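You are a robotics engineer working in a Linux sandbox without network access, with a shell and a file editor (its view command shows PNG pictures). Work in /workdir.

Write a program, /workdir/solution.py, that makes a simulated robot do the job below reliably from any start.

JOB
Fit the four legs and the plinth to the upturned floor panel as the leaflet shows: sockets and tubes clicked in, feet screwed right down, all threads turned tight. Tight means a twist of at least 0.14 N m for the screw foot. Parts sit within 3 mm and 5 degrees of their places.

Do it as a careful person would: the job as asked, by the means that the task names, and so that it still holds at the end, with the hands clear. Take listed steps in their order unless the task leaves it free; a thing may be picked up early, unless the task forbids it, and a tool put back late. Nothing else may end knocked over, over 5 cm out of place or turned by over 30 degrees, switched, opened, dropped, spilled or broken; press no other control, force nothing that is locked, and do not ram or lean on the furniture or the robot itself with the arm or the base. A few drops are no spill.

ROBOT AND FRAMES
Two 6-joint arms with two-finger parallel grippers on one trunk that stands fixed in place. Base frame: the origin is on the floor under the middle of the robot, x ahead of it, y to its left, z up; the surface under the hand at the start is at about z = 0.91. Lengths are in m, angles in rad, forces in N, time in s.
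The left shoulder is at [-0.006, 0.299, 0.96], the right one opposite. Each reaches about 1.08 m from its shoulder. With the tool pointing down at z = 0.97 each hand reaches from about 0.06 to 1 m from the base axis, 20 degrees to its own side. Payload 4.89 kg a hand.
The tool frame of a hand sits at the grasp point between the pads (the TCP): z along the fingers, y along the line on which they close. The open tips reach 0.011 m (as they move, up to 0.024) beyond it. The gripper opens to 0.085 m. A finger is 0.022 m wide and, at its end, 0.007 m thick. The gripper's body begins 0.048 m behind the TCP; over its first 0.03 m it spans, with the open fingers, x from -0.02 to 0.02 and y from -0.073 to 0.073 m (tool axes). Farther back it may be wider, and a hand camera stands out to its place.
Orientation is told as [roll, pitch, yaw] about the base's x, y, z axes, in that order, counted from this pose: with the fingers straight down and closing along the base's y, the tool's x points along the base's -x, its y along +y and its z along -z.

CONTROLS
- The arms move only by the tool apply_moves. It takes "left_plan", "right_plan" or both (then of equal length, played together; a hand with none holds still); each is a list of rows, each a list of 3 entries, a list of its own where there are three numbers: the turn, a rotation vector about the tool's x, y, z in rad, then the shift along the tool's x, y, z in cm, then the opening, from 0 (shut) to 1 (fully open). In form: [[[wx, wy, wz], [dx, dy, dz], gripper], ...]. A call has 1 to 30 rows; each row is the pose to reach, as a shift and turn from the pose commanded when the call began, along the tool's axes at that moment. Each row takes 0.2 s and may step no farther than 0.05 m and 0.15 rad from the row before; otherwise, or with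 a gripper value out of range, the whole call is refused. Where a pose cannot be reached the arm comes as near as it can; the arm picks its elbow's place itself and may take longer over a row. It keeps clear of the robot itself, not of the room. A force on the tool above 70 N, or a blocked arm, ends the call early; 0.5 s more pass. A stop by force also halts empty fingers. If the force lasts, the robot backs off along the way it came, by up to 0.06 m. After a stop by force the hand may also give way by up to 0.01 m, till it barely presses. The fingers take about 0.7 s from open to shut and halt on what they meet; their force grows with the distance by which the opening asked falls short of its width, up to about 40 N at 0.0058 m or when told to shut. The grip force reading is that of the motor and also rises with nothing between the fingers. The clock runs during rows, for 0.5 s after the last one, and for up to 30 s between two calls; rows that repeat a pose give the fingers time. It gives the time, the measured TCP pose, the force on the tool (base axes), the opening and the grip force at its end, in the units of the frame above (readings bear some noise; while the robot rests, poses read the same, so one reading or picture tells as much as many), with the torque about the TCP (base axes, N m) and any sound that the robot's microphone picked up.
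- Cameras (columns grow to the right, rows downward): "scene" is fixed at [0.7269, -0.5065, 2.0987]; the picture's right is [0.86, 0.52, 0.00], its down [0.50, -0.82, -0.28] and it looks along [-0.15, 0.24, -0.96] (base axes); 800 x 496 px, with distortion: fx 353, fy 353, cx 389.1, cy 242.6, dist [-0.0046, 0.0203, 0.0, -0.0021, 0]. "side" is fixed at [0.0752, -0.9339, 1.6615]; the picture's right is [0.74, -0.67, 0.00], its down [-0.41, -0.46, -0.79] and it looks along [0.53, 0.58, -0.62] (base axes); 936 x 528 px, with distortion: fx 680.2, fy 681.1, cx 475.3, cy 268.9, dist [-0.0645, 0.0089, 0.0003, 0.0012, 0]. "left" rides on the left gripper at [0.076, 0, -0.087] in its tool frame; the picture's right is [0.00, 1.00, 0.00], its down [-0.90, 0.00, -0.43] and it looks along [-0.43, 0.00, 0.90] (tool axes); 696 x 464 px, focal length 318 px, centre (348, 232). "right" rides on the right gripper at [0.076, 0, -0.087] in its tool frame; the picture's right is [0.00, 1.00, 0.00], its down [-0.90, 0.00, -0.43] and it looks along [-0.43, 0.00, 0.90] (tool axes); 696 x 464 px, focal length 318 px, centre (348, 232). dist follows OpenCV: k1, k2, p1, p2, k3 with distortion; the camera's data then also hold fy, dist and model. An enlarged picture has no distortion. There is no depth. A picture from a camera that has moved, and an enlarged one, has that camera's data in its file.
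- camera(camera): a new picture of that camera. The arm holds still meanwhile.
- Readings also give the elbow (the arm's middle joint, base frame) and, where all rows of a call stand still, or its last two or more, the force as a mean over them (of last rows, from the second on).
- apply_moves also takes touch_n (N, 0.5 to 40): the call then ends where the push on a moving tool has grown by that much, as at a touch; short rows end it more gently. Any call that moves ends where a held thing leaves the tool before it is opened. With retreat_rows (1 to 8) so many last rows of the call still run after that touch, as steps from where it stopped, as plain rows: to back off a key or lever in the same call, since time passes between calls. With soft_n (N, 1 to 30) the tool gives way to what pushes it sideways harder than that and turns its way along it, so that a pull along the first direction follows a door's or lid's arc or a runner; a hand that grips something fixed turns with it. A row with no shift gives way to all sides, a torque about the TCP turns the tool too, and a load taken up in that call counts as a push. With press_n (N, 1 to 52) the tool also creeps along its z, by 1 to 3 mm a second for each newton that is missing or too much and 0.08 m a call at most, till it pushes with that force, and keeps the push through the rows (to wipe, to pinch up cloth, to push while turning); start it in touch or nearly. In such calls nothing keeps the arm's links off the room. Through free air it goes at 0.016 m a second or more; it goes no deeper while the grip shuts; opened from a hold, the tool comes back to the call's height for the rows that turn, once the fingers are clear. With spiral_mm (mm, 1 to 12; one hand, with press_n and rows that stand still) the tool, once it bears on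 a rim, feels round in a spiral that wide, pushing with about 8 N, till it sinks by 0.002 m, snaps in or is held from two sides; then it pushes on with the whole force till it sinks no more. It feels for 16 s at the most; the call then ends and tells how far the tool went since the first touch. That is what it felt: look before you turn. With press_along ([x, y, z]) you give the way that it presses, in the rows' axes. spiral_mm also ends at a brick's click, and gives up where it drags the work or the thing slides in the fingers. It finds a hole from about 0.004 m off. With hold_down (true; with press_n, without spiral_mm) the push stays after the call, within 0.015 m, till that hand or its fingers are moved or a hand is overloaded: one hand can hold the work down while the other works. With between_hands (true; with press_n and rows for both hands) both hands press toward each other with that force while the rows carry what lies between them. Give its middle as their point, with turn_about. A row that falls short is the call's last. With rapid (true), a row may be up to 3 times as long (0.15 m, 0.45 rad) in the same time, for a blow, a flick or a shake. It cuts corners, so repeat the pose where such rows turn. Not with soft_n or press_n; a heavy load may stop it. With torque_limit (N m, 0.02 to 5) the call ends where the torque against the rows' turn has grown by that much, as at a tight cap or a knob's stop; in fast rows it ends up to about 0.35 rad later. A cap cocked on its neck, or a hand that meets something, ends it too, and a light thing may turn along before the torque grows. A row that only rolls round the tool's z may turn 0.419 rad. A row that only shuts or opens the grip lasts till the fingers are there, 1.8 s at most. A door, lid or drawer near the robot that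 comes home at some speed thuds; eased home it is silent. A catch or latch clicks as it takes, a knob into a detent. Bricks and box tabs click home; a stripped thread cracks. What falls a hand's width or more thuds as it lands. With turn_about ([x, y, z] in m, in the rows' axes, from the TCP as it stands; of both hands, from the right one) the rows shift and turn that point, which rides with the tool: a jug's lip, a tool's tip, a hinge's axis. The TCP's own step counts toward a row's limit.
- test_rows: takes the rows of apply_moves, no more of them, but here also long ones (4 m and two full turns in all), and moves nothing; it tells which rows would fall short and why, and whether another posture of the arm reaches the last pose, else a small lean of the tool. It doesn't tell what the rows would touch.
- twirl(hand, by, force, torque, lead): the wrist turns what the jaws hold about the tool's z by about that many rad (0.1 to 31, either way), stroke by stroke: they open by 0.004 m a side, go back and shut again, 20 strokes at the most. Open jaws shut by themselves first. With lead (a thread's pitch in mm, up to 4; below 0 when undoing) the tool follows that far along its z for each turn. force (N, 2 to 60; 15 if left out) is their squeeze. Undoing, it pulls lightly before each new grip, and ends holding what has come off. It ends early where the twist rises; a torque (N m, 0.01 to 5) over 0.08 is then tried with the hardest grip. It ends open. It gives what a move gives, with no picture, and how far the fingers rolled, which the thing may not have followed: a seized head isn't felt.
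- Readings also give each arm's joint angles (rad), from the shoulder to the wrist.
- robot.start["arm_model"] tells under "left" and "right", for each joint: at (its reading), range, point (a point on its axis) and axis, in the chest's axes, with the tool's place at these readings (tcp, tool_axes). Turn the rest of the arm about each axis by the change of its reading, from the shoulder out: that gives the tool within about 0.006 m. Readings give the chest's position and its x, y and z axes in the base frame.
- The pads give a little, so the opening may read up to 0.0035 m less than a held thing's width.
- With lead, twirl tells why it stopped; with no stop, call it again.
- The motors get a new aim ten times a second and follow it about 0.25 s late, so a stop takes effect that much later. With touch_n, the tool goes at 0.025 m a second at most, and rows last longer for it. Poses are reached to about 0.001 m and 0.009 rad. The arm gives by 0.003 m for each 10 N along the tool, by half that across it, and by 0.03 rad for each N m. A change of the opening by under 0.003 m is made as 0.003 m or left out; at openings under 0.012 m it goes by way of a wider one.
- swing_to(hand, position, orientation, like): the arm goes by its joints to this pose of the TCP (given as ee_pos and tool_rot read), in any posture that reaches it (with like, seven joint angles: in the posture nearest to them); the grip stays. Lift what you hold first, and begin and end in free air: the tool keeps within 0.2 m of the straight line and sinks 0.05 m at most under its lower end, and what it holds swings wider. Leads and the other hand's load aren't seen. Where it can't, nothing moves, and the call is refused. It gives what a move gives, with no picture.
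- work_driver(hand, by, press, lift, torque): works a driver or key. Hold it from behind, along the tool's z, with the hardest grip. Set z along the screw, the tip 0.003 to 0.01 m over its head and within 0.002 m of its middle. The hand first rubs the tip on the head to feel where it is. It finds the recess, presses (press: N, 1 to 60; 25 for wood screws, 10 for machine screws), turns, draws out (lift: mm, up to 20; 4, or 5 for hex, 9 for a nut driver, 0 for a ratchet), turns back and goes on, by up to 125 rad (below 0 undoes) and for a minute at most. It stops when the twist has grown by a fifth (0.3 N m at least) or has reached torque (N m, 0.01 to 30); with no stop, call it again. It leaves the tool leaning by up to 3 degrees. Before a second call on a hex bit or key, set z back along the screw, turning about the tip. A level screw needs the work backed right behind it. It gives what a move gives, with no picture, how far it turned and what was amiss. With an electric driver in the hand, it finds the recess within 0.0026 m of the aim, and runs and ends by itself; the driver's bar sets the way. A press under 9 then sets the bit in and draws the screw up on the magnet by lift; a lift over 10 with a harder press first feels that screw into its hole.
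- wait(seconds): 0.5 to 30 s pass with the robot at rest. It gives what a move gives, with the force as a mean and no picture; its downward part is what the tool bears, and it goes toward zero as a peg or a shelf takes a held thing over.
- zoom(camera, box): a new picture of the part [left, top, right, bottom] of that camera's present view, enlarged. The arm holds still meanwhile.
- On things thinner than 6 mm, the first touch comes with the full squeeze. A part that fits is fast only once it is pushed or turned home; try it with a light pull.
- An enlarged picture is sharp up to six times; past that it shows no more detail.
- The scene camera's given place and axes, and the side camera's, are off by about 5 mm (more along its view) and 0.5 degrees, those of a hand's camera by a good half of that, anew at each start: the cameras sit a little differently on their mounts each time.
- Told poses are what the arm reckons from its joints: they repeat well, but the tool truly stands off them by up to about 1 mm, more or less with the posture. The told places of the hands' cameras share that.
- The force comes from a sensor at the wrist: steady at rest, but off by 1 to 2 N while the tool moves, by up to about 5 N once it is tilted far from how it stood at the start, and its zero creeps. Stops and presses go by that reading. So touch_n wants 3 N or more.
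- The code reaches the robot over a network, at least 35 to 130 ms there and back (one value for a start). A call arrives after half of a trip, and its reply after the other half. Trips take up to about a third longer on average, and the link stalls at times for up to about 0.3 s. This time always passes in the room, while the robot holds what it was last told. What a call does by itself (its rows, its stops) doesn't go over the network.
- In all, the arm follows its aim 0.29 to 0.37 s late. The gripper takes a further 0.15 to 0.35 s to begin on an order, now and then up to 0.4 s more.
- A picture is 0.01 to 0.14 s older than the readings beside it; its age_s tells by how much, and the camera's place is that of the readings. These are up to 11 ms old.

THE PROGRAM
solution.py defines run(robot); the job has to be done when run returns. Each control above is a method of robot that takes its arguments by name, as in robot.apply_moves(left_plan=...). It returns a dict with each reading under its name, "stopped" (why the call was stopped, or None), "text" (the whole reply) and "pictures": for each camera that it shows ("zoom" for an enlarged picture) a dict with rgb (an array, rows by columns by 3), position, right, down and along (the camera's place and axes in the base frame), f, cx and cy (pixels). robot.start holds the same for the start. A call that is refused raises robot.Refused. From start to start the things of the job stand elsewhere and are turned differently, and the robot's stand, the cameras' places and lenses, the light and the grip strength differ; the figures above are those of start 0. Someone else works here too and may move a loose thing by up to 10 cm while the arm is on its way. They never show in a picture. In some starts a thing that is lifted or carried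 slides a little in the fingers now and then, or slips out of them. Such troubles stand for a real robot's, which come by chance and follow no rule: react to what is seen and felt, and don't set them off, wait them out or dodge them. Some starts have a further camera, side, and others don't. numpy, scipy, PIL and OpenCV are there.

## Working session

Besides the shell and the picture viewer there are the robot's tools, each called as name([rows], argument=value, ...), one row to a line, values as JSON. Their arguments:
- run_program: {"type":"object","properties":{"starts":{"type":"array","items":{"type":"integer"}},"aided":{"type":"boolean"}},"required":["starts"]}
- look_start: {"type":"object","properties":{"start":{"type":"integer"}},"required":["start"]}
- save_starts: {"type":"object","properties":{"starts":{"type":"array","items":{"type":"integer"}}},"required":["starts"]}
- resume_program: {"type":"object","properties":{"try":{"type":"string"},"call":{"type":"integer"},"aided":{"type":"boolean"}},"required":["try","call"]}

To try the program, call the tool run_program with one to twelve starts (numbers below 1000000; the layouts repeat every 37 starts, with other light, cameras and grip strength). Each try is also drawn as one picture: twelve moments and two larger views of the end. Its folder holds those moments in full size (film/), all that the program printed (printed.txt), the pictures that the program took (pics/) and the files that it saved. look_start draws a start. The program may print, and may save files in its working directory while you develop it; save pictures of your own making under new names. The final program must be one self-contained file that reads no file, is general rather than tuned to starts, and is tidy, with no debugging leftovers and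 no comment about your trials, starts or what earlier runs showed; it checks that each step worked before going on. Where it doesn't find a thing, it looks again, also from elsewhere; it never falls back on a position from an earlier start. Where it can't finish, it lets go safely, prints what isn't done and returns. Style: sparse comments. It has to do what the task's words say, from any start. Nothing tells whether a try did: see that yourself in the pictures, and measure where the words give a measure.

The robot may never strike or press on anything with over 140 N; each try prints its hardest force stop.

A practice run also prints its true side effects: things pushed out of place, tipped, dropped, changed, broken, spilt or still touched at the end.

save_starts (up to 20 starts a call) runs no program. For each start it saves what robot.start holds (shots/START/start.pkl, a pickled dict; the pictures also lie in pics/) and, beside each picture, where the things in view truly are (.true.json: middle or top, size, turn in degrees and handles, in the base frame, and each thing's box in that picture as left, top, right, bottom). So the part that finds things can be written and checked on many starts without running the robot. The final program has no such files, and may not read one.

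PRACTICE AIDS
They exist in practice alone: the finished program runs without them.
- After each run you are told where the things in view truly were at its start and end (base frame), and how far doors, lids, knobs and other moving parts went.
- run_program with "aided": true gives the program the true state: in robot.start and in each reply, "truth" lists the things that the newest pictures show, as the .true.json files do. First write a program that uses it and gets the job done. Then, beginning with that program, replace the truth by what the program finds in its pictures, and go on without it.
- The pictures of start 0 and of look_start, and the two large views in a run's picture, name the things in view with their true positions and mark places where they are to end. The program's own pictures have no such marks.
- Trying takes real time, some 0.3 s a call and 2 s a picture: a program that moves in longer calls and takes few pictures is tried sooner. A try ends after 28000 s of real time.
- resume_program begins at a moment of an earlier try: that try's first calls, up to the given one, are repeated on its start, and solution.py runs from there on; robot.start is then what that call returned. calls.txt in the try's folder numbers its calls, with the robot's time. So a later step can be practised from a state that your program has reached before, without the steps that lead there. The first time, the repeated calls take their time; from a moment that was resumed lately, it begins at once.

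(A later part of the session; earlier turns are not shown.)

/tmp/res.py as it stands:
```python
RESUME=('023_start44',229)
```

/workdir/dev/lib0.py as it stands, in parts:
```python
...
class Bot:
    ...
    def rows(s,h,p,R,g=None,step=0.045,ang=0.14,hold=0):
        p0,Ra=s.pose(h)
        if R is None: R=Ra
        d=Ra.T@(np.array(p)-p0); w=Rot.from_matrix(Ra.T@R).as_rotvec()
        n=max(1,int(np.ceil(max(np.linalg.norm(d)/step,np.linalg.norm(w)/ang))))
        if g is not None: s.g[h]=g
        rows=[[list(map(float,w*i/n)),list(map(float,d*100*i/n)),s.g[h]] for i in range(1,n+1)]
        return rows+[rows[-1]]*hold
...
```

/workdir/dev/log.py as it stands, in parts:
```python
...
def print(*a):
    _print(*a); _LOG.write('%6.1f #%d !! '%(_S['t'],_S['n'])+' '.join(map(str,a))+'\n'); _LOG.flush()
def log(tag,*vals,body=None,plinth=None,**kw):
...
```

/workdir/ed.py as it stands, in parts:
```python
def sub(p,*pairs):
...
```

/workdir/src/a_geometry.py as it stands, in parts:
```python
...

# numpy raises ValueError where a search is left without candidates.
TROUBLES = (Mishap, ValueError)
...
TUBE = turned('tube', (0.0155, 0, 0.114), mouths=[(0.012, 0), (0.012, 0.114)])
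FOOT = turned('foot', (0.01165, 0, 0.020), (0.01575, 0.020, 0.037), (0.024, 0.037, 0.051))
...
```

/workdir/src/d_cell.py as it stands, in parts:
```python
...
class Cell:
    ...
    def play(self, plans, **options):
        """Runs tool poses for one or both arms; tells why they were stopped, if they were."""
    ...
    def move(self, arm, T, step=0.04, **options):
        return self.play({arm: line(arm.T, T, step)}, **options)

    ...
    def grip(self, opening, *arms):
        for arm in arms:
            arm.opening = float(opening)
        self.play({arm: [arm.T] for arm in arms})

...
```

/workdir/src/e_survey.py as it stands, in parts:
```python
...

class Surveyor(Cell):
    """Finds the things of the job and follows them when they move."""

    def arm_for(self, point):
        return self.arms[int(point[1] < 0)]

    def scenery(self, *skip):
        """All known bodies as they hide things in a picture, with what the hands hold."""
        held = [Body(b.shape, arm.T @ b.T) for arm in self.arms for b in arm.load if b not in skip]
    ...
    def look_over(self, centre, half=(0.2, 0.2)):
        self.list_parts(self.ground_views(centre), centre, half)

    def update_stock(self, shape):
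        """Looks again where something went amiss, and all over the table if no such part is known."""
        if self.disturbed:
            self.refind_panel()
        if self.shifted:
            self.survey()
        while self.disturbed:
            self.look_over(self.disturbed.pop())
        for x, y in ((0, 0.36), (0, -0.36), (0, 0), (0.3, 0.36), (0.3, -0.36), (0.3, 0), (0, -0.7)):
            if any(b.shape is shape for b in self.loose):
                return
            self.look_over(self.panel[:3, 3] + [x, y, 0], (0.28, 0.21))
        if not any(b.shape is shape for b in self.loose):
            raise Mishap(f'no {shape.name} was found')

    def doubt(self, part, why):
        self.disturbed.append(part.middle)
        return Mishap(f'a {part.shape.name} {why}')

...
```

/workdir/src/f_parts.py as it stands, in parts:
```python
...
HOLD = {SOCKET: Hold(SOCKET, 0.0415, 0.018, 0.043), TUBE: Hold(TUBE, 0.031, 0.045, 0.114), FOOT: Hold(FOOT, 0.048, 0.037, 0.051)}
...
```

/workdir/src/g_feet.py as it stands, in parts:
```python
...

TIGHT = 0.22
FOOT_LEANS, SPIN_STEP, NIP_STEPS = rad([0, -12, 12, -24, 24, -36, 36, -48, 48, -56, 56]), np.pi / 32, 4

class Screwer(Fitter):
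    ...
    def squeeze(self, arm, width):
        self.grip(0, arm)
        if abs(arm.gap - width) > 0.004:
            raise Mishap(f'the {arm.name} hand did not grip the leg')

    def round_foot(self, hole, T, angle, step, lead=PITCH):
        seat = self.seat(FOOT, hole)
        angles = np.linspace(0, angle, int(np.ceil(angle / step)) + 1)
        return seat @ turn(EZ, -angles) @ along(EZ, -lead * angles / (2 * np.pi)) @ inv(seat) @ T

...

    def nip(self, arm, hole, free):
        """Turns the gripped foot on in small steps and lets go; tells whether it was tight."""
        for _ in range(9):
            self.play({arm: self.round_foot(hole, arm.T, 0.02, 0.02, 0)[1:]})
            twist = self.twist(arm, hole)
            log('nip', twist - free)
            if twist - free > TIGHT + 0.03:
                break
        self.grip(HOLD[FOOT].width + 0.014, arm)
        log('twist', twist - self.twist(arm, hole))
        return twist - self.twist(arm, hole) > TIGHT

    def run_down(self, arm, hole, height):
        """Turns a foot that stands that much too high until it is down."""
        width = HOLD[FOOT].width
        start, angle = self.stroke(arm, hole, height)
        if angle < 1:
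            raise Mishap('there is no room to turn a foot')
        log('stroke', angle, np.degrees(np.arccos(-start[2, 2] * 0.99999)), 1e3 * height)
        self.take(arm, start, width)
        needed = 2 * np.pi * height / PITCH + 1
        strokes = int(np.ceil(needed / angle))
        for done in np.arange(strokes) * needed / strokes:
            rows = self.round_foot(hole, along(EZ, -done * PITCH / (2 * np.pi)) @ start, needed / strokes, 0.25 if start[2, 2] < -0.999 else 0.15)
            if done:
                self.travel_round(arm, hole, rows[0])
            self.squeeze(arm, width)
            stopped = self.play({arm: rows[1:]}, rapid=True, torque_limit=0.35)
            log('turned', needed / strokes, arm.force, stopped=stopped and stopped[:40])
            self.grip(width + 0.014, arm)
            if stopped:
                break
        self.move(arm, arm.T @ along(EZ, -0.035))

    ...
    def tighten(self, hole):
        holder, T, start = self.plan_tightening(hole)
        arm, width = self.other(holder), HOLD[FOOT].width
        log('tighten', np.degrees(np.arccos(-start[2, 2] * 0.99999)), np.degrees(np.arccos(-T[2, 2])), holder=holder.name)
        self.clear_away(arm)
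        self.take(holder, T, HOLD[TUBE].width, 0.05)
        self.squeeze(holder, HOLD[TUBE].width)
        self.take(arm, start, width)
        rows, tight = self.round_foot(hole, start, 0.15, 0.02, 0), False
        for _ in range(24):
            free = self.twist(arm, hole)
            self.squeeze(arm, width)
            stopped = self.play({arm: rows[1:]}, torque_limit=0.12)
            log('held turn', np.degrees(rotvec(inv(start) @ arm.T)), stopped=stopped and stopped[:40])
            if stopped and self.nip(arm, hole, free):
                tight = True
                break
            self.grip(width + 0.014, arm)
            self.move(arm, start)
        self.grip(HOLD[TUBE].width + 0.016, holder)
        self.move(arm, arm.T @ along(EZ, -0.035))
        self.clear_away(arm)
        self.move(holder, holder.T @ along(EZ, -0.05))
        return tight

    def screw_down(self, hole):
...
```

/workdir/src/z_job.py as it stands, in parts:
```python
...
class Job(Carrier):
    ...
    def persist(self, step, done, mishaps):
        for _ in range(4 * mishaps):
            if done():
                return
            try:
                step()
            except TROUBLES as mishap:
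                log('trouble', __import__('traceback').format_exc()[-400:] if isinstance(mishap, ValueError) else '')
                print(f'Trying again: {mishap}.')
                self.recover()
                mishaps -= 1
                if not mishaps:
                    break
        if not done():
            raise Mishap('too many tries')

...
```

```bash
cd /workdir && cat dev/log.py | head -60; cat lg.sh; cat res.sh; cat final.sh; grep -h -E "nip|twist|held turn|tighten" runs/032_start12[67]/log.txt | cut -c1-110 | head -120
```

```text
import pickle as _pk, time as _tm, traceback as _tb
_S=dict(truth=[],t=0,n=0,pic=0,job=None,pics=[])
_LOG=open('log.txt','w')
_print=print
def print(*a):
    _print(*a); _LOG.write('%6.1f #%d !! '%(_S['t'],_S['n'])+' '.join(map(str,a))+'\n'); _LOG.flush()
def log(tag,*vals,body=None,plinth=None,**kw):
    out=[tag]+[(str(np.round(v,2 if np.abs(v).max()<3 else 1).tolist()) if not isinstance(v,str) else v) for v in vals]+[f'{k}={v}' for k,v in kw.items() if v]
    if body is not None:
        c=[t for t in _S['truth'] if body.shape.name in t['name']]
        if c:
            t=min(c,key=lambda t:norm(t['centre']-body.middle))
            out.append('ERR %s tilt %.1f/%s'%((1e3*(body.middle-t['centre'])).round(1).tolist(),np.degrees(np.arccos(body.T[2,2].clip(-1,1))),t['tilt']))
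    if plinth is not None:
        c=[t for t in _S['truth'] if t['name']=='plinth board']
        if c: out.append('ERR %s yaw %.1f/%s tilt %s'%((1e3*(place(plinth,np.array([[.0285,0,.0725]]))[0]-c[0]['centre'])).round(1).tolist(),np.degrees(np.arctan2(plinth[1,0],plinth[0,0]))-90,c[0]['yaw'],c[0]['tilt']))
    j=_S['job']
    if tag in('target','panel') and j:
        c=[t for t in _S['truth'] if t['name']=='unit floor panel']
        if c: out.append('PERR %s'%(1e3*(j.panel[:2,3]-c[0]['centre'][:2])).round(1).tolist())
    _LOG.write('%6.1f #%d p%d '%(_S['t'],_S['n'],_S['pic'])+' '.join(out)+'\n'); _LOG.flush()
class _Rb:
    def __init__(s,r): s.r=r; s.start=r.start; s.Refused=r.Refused
    def __getattr__(s,k):
        f=getattr(s.r,k)
        def g(**a):
            j=_S['job']
            if j: _pk.dump(_state(j),_S['sf']); _S['sf'].flush()
            r=f(**a); _S['n']+=1; _S['t']=r.get('t',_S['t'])
            if r.get('truth'): t=r['truth']; _S['truth']=t['things'] if isinstance(t,dict) else t
            if k=='camera':
                _S['pic']+=1; d=dict(r['pictures'][a['camera']]); d['rgb']=cv2.imencode('.png',d['rgb'])[1] if _KEEP else None
                _pk.dump(dict(n=_S['n'],pic=_S['pic'],cam=a['camera'],data=d,truth=_S['truth'],state=_state(j)),_S['pf']); _S['pf'].flush()
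            if r.get('stopped') and k=='apply_moves' and not any(o in a for o in('touch_n','torque_limit','press_n')): log('STOP',r['stopped'])
            for x in r['text'].splitlines():
                if x.startswith(('heard','row')) or 'short' in x: log('TEXT',x[:200])
            return r
        return g
_KEEP=True
_SH={s.name:s for s in PARTS+(TRAY,LEAFLET,STAND,SHELF.shape,UNSEEN.shape)}
def _bodies(bs): return [(b.shape.name,b.T,b.score) for b in bs if b.shape.name in _SH]
def _state(j):
    return dict(n=_S['n'],panel=j.panel,plinth=j.plinth,plinth_fitted=j.plinth_fitted,furniture=_bodies(j.furniture.values()),loose=_bodies(j.loose),
        fitted={s.name:set(h) for s,h in j.fitted.items()},secured={(s.name,h) for s,h in j.secured},
        arms=[dict(name=a.name,lens=a.lens,opening=a.opening,width=a.width,gap=a.gap,T=a.T,load=_bodies(a.load)) for a in j.arms])
def _mk(l):
    out=[]
    for n,T,sc in l: b=Body(_SH[n],T); b.score=sc; out.append(b)
    return out
def _restore(j,d):
    j.panel,j.plinth,j.plinth_fitted=d['panel'],d['plinth'],d['plinth_fitted']; j.furniture={b.shape:b for b in [SHELF]+_mk(d['furniture'][1:])}; j.loose=_mk(d['loose'])
    j.fitted={_SH[n]:h for n,h in d['fitted'].items()}; j.secured={(_SH[n],h) for n,h in d['secured']}
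    for a,e in zip(j.arms,d['arms']): a.lens,a.opening,a.width,a.load=e['lens'],e['opening'],e['width'],_mk(e['load'])
_init=Job.__init__
def _init2(j,robot):
    _init(j,robot); _S['job']=j
    if 'RESUME' in globals():
        f=open('/workdir/runs/%s/states.pkl'%RESUME[0],'rb')
        while True:
#!/bin/bash
# condensed log: only things of note
for r in "$@"; do echo "== $r"; python3 - "$r" <<'P'
import sys,re,glob
for l in open(glob.glob('/workdir/runs/'+sys.argv[1]+'/log.txt')[0]):
    w=l.split(); l=l.rstrip()
    if len(w)<4: print(l[:160]); continue
    tag=w[3]
    num=lambda i: float(w[i])
    try:
        if tag=='lowered' and w[4]=='plinth' and num(5)<3: continue
        if tag=='plinth' and w[4]!='on' and num(4)>.45: continue
        if tag=='trouble' and len(w)==4: continue
        if tag in('nip','panel','gripped','plan','stroke','held','listed','top','lifted','turned','tighten'): continue
        if tag=='press' and (w[4]!='50' or 'snap' in l): continue
        if tag=='TEXT' and 'snap' in l: continue
        if tag=='inspect' and num(5)>.65 and 'ERR' in l and max(abs(x) for x in eval(re.search(r'ERR (\[.*?\])',l).group(1)))<3.5: continue
        if tag=='inspect' and num(5)>.65 and 'ERR' not in l: continue
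        if tag=='before' and num(4)>.55 and num(5)<3: continue
        if tag=='in' and num(5)>.55 and abs(eval(re.findall(r'\[.*?\]',l)[1])[1])<5: continue
        if tag=='target' and num(4)>.5: continue
        if tag=='lowered' and w[4]=='4': continue
        if tag=='twist' and (num(4)<.15 or .22<num(4)<.5): continue
        if tag in('hangs','standing') and num(4)>.5: continue
        if tag=='slid' and num(4)<3: continue
    except Exception: pass
    print(l[:190])
P
done
#!/bin/bash
# res.sh run call [extra hook files]
echo "RESUME=('$1',$2)" > /tmp/res.py; shift; shift
cat src/*.py /tmp/res.py dev/log.py "$@" > solution.py
#!/bin/bash
# builds the final solution.py: all sources without the log lines
cd /workdir && cat src/*.py | grep -vE '^\s*log\(' | cat -s > /tmp/final0.py
python3 - <<'P'
import re
s=open('/tmp/final0.py').read()
s=re.sub(r'\n+(?=(def |class |# -{10}))',lambda m:'\n\n\n',s)
s=re.sub(r'(# -{10,} [^\n]*)\n\n\n',r'\1\n\n',s)
open('/tmp/final.py','w').write(s)
P
python3 -m py_compile /tmp/final.py && wc -l /tmp/final.py; grep -n '\blog(' /tmp/final.py | grep -v 'np\.log'
 788.1 #353 p89 tighten 36.0 70.0 holder=right
 806.0 #360 p89 held turn [-0.15, 0.27, 0.04] stopped=stopped in row 2 (left hand): the torque
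 806.9 #361 p89 nip 0.2
 807.8 #362 p89 nip 0.24
 808.7 #363 p89 nip 0.21
 809.6 #364 p89 nip 0.1
 810.5 #365 p89 nip 0.48
 811.8 #366 p89 twist 0.53
 957.6 #434 p100 tighten 24.0 70.0 holder=left
 975.4 #441 p100 held turn [-0.41, 0.41, 0.41] stopped=stopped in row 2 (right hand): the torqu
 976.3 #442 p100 nip 0.15
 977.2 #443 p100 nip 0.21
 978.1 #444 p100 nip 0.25
 979.4 #445 p100 twist 0.23
1118.6 #510 p111 tighten 0.26 70.0 holder=left
1142.5 #518 p111 held turn [0.0, -0.11, 0.44] stopped=stopped in row 2 (right hand): the torqu
1143.4 #519 p111 nip 0.21
1144.3 #520 p111 nip 0.23
1145.2 #521 p111 nip 0.24
1146.1 #522 p111 nip 0.24
1147.0 #523 p111 nip 0.24
1147.9 #524 p111 nip 0.48
1149.2 #525 p111 twist 0.48
1290.9 #591 p122 tighten 0.26 80.0 holder=left
1310.5 #598 p122 held turn [0.0, 0.0, 0.6] stopped=stopped in row 3 (right hand): the torqu
1311.4 #599 p122 nip 0.22
1312.3 #600 p122 nip 0.23
1313.2 #601 p122 nip 0.24
1314.1 #602 p122 nip 0.25
1315.0 #603 p122 nip 0.25
1315.8 #604 p122 nip 0.25
1316.8 #605 p122 nip 0.26
1318.1 #606 p122 twist 0.27
 715.4 #342 p90 tighten 0.26 70.0 holder=left
 734.6 #350 p90 held turn [-0.23, -0.12, 0.97] stopped=stopped in row 3 (right hand): the torqu
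 735.5 #351 p90 nip 0.15
 736.4 #352 p90 nip 0.24
 737.2 #353 p90 nip 0.23
 738.0 #354 p90 nip 0.24
 738.9 #355 p90 nip 0.25
 740.1 #356 p90 twist 0.26
 886.8 #425 p101 tighten 36.0 70.0 holder=right
 905.1 #432 p101 held turn [-0.35, 0.1, 1.03] stopped=stopped in row 3 (left hand): the torque
 906.8 #433 p101 nip 0.05
 907.7 #434 p101 nip 0.2
 908.5 #435 p101 nip 0.21
 909.4 #436 p101 nip 0.19
 910.2 #437 p101 nip 0.22
 911.1 #438 p101 nip 0.23
 911.9 #439 p101 nip 0.25
 913.3 #440 p101 twist 0.27
1038.5 #505 p112 tighten 0.26 70.0 holder=left
1059.3 #513 p112 held turn [0.11, 0.0, 0.75] stopped=stopped in row 3 (right hand): the torqu
1060.2 #514 p112 nip 0.23
1061.2 #515 p112 nip 0.23
1062.1 #516 p112 nip 0.26
1063.5 #517 p112 twist 0.25
1198.4 #583 p123 tighten 0.26 70.0 holder=left
1221.5 #591 p123 held turn [0.17, 0.0, 0.52] stopped=stopped in row 3 (right hand): the torqu
1222.3 #592 p123 nip 0.22
1223.2 #593 p123 nip 0.24
1224.0 #594 p123 nip 0.25
1224.9 #595 p123 nip 0.25
1225.7 #596 p123 nip 0.25
1226.6 #597 p123 nip 0.24
1227.4 #598 p123 nip 0.21
1228.2 #599 p123 nip 0.78
1229.5 #600 p123 twist 0.8
```

```bash
cd /workdir && cat ed.py && python3 - <<'P'
from ed import sub
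sub('a_geometry.py',
('''# numpy raises ValueError''','''class Impasse(Exception):
    """Something that trying again will not mend."""


# numpy raises ValueError'''))
sub('e_survey.py',
('''class Surveyor(Cell):''','''SEARCH_SPOTS = np.array([(0, 0.36), (0, -0.36), (0, 0), (0.3, 0.36), (0.3, -0.36), (0.3, 0),
                         (0, -0.7), (0, 0.7), (0.3, -0.7), (0.3, 0.7), (0.05, -1.0), (0.05, 1.0)])


class Surveyor(Cell):'''),
(('''        for x, y in ((0, 0.36), (0, -0.36)''','''    def doubt('''),
'''        for spot in np.r_[SEARCH_SPOTS, SEARCH_SPOTS - 0.1]:
            if any(b.shape is shape for b in self.loose):
                break
            self.look_over(self.panel[:3, 3] + [*spot, 0], (0.28, 0.21))
        if not any(b.shape is shape for b in self.loose):
            raise Impasse(f'no {shape.name} was found')

'''))
sub('z_job.py',('''    except TROUBLES as mishap:
        print(f'Giving''','''    except (Impasse, *TROUBLES) as mishap:
        print(f'Giving'''))
sub('g_feet.py',
('TIGHT = 0.22\n','TIGHT, HARD_STOP = 0.2, 0.34\n'),
(('''    def nip(self''','''    def run_down('''),
'''    def nip(self, arm, hole, free):
        """Turns the gripped foot on in small steps, at most to its stop, and lets go; gives the twist that it bore."""
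        for _ in range(15):
            self.play({arm: self.round_foot(hole, arm.T, 0.013, 0.02, 0)[1:]})
            twist = self.twist(arm, hole)
            log('nip', twist - free)
            if twist - free > HARD_STOP + 0.03:
                break
        self.grip(HOLD[FOOT].width + 0.014, arm)
        log('twist', twist - self.twist(arm, hole))
        return twist - self.twist(arm, hole)

'''),
(('''        rows, tight = self.round_foot''','''        self.grip(HOLD[TUBE].width + 0.016, holder)'''),
'''        rows, twists = self.round_foot(hole, start, 0.15, 0.02, 0), [0]
        for _ in range(24):
            free = self.twist(arm, hole)
            self.squeeze(arm, width)
            if twists[-1] > TIGHT or self.play({arm: rows[1:]}, torque_limit=0.12):
                twists.append(self.nip(arm, hole, free))
            if twists[-1] > HARD_STOP or sum(twist > TIGHT for twist in twists) > 3:
                break
            self.grip(width + 0.014, arm)
            self.move(arm, start)
'''),
('        return tight\n','        return twists[-1] > TIGHT\n'))
P
sed -n '/def update_stock/,/def doubt/p' src/e_survey.py; sed -n '/def tighten/,$p' src/g_feet.py; grep -n "tube slipped\|!!" runs/032_start130/log.txt | head -5; sed -n '245,262p' runs/032_start130/calls.txt | cut -c1-100
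```

```text
def sub(p,*pairs):
    p='/workdir/src/'+p; s=open(p).read()
    for a,b in pairs:
        if isinstance(a,tuple):
            i=s.index(a[0]); j=s.index(a[1],i) if a[1] else len(s); s=s[:i]+b+s[j:]
        else:
            assert a in s,a; s=s.replace(a,b)
    open(p,'w').write(s)
    def update_stock(self, shape):
        """Looks again where something went amiss, and all over the table if no such part is known."""
        if self.disturbed:
            self.refind_panel()
        if self.shifted:
            self.survey()
        while self.disturbed:
            self.look_over(self.disturbed.pop())
        for spot in np.r_[SEARCH_SPOTS, SEARCH_SPOTS - 0.1]:
            if any(b.shape is shape for b in self.loose):
                break
            self.look_over(self.panel[:3, 3] + [*spot, 0], (0.28, 0.21))
        if not any(b.shape is shape for b in self.loose):
            raise Impasse(f'no {shape.name} was found')

    def doubt(self, part, why):
    def tighten(self, hole):
        holder, T, start = self.plan_tightening(hole)
        arm, width = self.other(holder), HOLD[FOOT].width
        log('tighten', np.degrees(np.arccos(-start[2, 2] * 0.99999)), np.degrees(np.arccos(-T[2, 2])), holder=holder.name)
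        self.clear_away(arm)
        self.take(holder, T, HOLD[TUBE].width, 0.05)
        self.squeeze(holder, HOLD[TUBE].width)
        self.take(arm, start, width)
        rows, twists = self.round_foot(hole, start, 0.15, 0.02, 0), [0]
        for _ in range(24):
            free = self.twist(arm, hole)
            self.squeeze(arm, width)
            if twists[-1] > TIGHT or self.play({arm: rows[1:]}, torque_limit=0.12):
                twists.append(self.nip(arm, hole, free))
            if twists[-1] > HARD_STOP or sum(twist > TIGHT for twist in twists) > 3:
                break
            self.grip(width + 0.014, arm)
            self.move(arm, start)
        self.grip(HOLD[TUBE].width + 0.016, holder)
        self.move(arm, arm.T @ along(EZ, -0.035))
        self.clear_away(arm)
        self.move(holder, holder.T @ along(EZ, -0.05))
        return twists[-1] > TIGHT

    def screw_down(self, hole):
        for _ in range(3):
            arm, height = self.check_leg(hole)
            if height < 0.0012:
                break
            self.run_down(arm, hole, min(height + 0.001, THREAD))
        if not self.tighten(hole) or self.check_leg(hole)[1] > 0.0025:
            raise Mishap('a foot is not yet down and tight')
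        self.secured.add((FOOT, hole))
67: 409.5 #174 !! Trying again: a tube slipped from the fingers.
87: 516.4 #223 !! Trying again: the right hand was stopped on its way: stopped in row 5 (right hand): the held thing left the tool; the commanded pose is now the measured one.
109: 784.7 #323 !! Trying again: no tube was found.
118: 972.6 #386 !! Trying again: no tube was found.
127:1170.5 #449 !! Trying again: no tube was found.
245 556.5 s apply_moves
246 558.0 s apply_moves
247 559.4 s apply_moves
248 564.5 s apply_moves
249 565.6 s apply_moves
250 569.8 s apply_moves
251 569.9 s camera
252 573.2 s apply_moves
253 573.3 s camera
254 577.2 s apply_moves
255 578.3 s apply_moves
256 583.0 s apply_moves
257 584.4 s apply_moves
258 585.8 s apply_moves
259 586.9 s apply_moves
260 589.0 s apply_moves
261 590.4 s apply_moves
262 593.6 s apply_moves
```

```bash
cd /workdir && sed -n 85,112p runs/032_start130/log.txt | cut -c1-170; ./res.sh 032_start130 280; sed -n '60,100p' dev/log.py
```

```text
 516.4 #223 p63 STOP stopped in row 5 (right hand): the held thing left the tool; the commanded pose is now the measured one
 516.4 #223 p63 trouble 
 516.4 #223 !! Trying again: the right hand was stopped on its way: stopped in row 5 (right hand): the held thing left the tool; the commanded pose is now the measured on
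 527.0 #229 p65 panel 0.78 [-2.43, 0.34] PERR [0.9, -1.6]
 536.3 #237 p69 listed [0.64, -0.44, 1.02] found=[('tube', np.float64(1.56)), ('foot', np.float64(1.74)), ('foot', np.float64(1.73)), ('foot', np.float64(1.58)), ('foot',
 548.4 #242 p71 inspect tube 0.77 [0.89, -0.38, 2.05] ERR [-0.5, -2.5, 3.3] tilt 92.1/90
 548.4 #242 p71 plan 2.31 37.5 58.5 [114.6, 15.3, 20.0, -0.0]
 553.4 #244 p72 before 0.79 1.42
 558.0 #246 p72 gripped 32.8
 577.2 #254 p74 in hand 0.83 [-2.85, -1.38, 1.57] [0.66, -1.52, -0.98] ERR [-0.1, -1.6, 0.7] tilt 1.7/2
 577.2 #254 p74 panel 0.88 [1.54, 1.27] PERR [-1.6, -1.2]
 577.2 #254 p74 target 0.79 [1.1, -1.02, -0.05] PERR [-0.0, 0.0]
 583.0 #256 p74 lowered 4 [-0.06, -0.13, 2.26] [0.0, 0.1, 1.3]
 584.4 #257 p74 press 32 [-1.3, 0.3, 14.6] 1057.8
 585.8 #258 p74 TEXT heard: snap
 585.8 #258 p74 press 48 [-5.0, 3.1, 25.0] 1055.8 sounds=heard: snap
 599.6 #269 p78 listed [0.64, 0.26, 0.94] found=[('foot', np.float64(1.81)), ('foot', np.float64(1.73)), ('foot', np.float64(1.58)), ('foot', np.float64(1.5))]
 629.9 #278 p82 listed [0.64, -0.46, 0.94] found=[('foot', np.float64(1.81)), ('foot', np.float64(1.74)), ('foot', np.float64(1.53)), ('foot', np.float64(1.5))]
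 661.3 #287 p86 listed [0.64, -0.1, 0.94] found=[('foot', np.float64(1.81)), ('foot', np.float64(1.74)), ('foot', np.float64(1.53)), ('foot', np.float64(1.5))]
 692.6 #296 p90 listed [0.94, 0.26, 0.94] found=[('foot', np.float64(1.74)), ('foot', np.float64(1.7)), ('foot', np.float64(1.65)), ('foot', np.float64(1.53))]
 715.2 #305 p94 listed [0.94, -0.46, 0.94] found=[('foot', np.float64(1.7)), ('foot', np.float64(1.65)), ('foot', np.float64(1.53)), ('foot', np.float64(1.42))]
 738.8 #314 p98 listed [0.94, -0.1, 0.94] found=[('foot', np.float64(1.7)), ('foot', np.float64(1.65)), ('foot', np.float64(1.53)), ('foot', np.float64(1.42))]
 784.7 #323 p102 listed [0.64, -0.8, 0.94] found=[('foot', np.float64(1.7)), ('foot', np.float64(1.65)), ('foot', np.float64(1.53)), ('foot', np.float64(1.42))]
 784.7 #323 p102 trouble 
 784.7 #323 !! Trying again: no tube was found.
 798.8 #332 p106 listed [0.64, 0.26, 0.94] found=[('foot', np.float64(1.77)), ('foot', np.float64(1.53)), ('foot', np.float64(1.53)), ('foot', np.float64(1.42))]
 824.7 #341 p110 listed [0.64, -0.46, 0.94] found=[('foot', np.float64(1.77)), ('foot', np.float64(1.77)), ('foot', np.float64(1.57)), ('foot', np.float64(1.53))]
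 844.7 #350 p114 listed [0.64, -0.1, 0.94] found=[('foot', np.float64(1.77)), ('foot', np.float64(1.77)), ('foot', np.float64(1.57)), ('foot', np.float64(1.53))]
        while True:
            d=_pk.load(f)
            if d['n']>=RESUME[1]: break
        _restore(j,d); _S['n']=RESUME[1]; j.take_stock=lambda:None; j.fixed_cameras=['scene']
Job.__init__=_init2
_run=run
def run(robot):
    _S['sf']=open('states.pkl','wb'); _S['pf']=open('pics.pkl','wb')
    try: _run(_Rb(robot))
    except Mishap as m: print('GAVE UP',m)
    except Exception: print(_tb.format_exc()[-500:])
    print('end t=%.0f calls %d pics %d cpu %.0f'%(_S['t'],_S['n'],_S['pic'],_tm.process_time()))
```

```bash
cd /workdir && ./res.sh 032_start130 260
```

```text
(no output)
```

resume_program(try="032_start130", call=260, aided=true)

```text
start 130: the program ran to its end; ended at 1697 s after 522 calls; force stops 0; side effects: none; picture: runs/033_start130/film.png
truly, at the start (base frame, m): unit floor panel middle [0.639, -0.1, 0.928], turned -90.0 degrees; plinth board middle [0.896, -0.073, 0.991], turned -88.0 degrees; leg socket middle [0.541, 0.16, 0.947], turned -90.0 degrees; leg socket middle [0.481, 0.282, 0.94], turned -153.0 degrees; leg socket middle [0.582, -0.337, 0.941], turned -135.0 degrees; leg socket middle [0.541, -0.515, 0.932], turned 33.0 degrees; leg tube middle [0.688, 0.164, 0.935], turned -18.0 degrees; leg tube middle [0.594, 0.252, 0.935], turned -71.0 degrees; leg tube middle [0.681, -0.35, 0.935], turned -15.0 degrees; leg tube middle [0.628, -0.519, 0.931], turned -90.0 degrees; screw foot middle [0.83, 0.258, 0.929], turned -84.0 degrees; screw foot middle [0.713, 0.28, 0.944], turned -153.0 degrees; screw foot middle [0.832, -0.375, 0.929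], turned -85.0 degrees; screw foot middle [0.724, -0.451, 0.945], turned 81.0 degrees; leg parts board middle [0.639, -0.1, 0.925], turned -90.0 degrees
truly, at the end (base frame, m): unit floor panel middle [0.639, -0.102, 0.928], turned -90.0 degrees; plinth board middle [0.711, -0.102, 1.009], turned -90.0 degrees; leg socket middle [0.684, 0.028, 0.948], turned -109.0 degrees; leg socket middle [0.534, 0.028, 0.948], turned -34.0 degrees; leg socket middle [0.534, -0.232, 0.948], turned -151.0 degrees; leg socket middle [0.684, -0.232, 0.948], turned -79.0 degrees; leg tube middle [0.684, 0.028, 1.0], turned 143.0 degrees; leg tube middle [0.534, 0.028, 1.0], turned 128.0 degrees; leg tube middle [0.684, -0.232, 1.0], turned -64.0 degrees; leg tube middle [0.534, -0.232, 1.0], turned -165.0 degrees; screw foot middle [0.684, 0.028, 1.062], turned -114.0 degrees; screw foot middle [0.534, 0.028, 1.062], turned 137.0 degrees; screw foot middle [0.534, -0.232, 1.062], turned -117.0 degrees; screw foot middle [0.684, -0.232, 1.062], turned 74.0 degrees
All parts are fitted.
end t=1697 calls 782 pics 111 cpu 116
```

```bash
cd /workdir && ./lg.sh 033_start130 | cut -c1-150 | head -40; grep -h -E "nip|twist" runs/033_start130/log.txt | awk '{printf "%s:%s ", substr($4,1,1), $5} $4=="twist"{print ""}'; grep -E "listed" runs/033_start130/log.txt | cut -c1-80
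```

```text
== 033_start130
 937.4 #405 p59 carriage 1.28 left right [42.0, 42.0] onto_tubes=True
 991.7 #430 p67 plinth on 0.78 [0.51, 0.58, -1.89] [-0.09, -0.23, 0.35] 1.36 ERR [-0.4, -1.3, -1.3] yaw -89.6/-90.0 tilt 0
1154.5 #508 p76 twist 0.79
1216.5 #536 p83 lowered 10 [-0.2, 1.0, 20.9] [-2.6, 2.3, -2.1]
1218.3 #537 p83 lowered 10press [-0.5, 1.0, 12.7] [-4.4, 3.4, 0.0]
1564.0 #719 p105 lowered 10 [0.0, -0.7, 8.8] [-2.3, -1.7, 3.9]
1672.0 #772 p109 twist 0.73
1696.6 #782 !! All parts are fitted.
1696.6 #782 !! end t=1697 calls 782 pics 111 cpu 116
n:0.13 n:0.21 n:0.22 n:0.22 n:0.24 n:0.25 n:0.23 n:0.26 n:0.22 n:0.23 n:0.82 t:0.79 
n:-0.06 n:0.21 n:0.22 n:0.24 n:0.2 n:0.23 n:0.24 n:0.25 n:0.24 n:0.22 n:0.22 n:0.23 n:0.22 n:0.24 n:0.23 t:0.24 
n:0.23 n:0.37 n:0.49 t:0.47 
n:0.11 n:0.25 n:0.25 n:0.23 n:0.25 n:0.25 n:0.25 n:0.25 n:0.24 n:0.24 n:0.23 n:0.43 t:0.44 
n:0.11 n:0.27 n:0.26 n:0.26 n:0.26 n:0.26 n:0.26 n:0.17 n:0.73 t:0.73 
 598.5 #268 p4 listed [0.64, 0.26, 0.94] found=[('foot', np.float64(1.77)), ('fo
 624.3 #277 p8 listed [0.64, -0.46, 0.94] found=[('foot', np.float64(1.78)), ('f
 648.2 #286 p12 listed [0.64, -0.1, 0.94] found=[('foot', np.float64(1.78)), ('f
 676.4 #295 p16 listed [0.94, 0.26, 0.94] found=[('foot', np.float64(1.78)), ('f
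 696.7 #304 p20 listed [0.94, -0.46, 0.94] found=[('foot', np.float64(1.68)), ('
 722.4 #313 p24 listed [0.94, -0.1, 0.94] found=[('foot', np.float64(1.68)), ('f
 769.1 #322 p28 listed [0.64, -0.8, 0.94] found=[('foot', np.float64(1.68)), ('f
 782.3 #331 p32 listed [0.64, 0.6, 0.94] found=[('foot', np.float64(1.68)), ('fo
 795.9 #340 p36 listed [0.94, -0.8, 0.94] found=[('foot', np.float64(1.68)), ('f
 812.6 #349 p40 listed [0.94, 0.6, 0.94] found=[('foot', np.float64(1.68)), ('fo
 827.0 #358 p44 listed [0.69, -1.1, 0.94] found=[('tube', np.float64(1.87)), ('f
```

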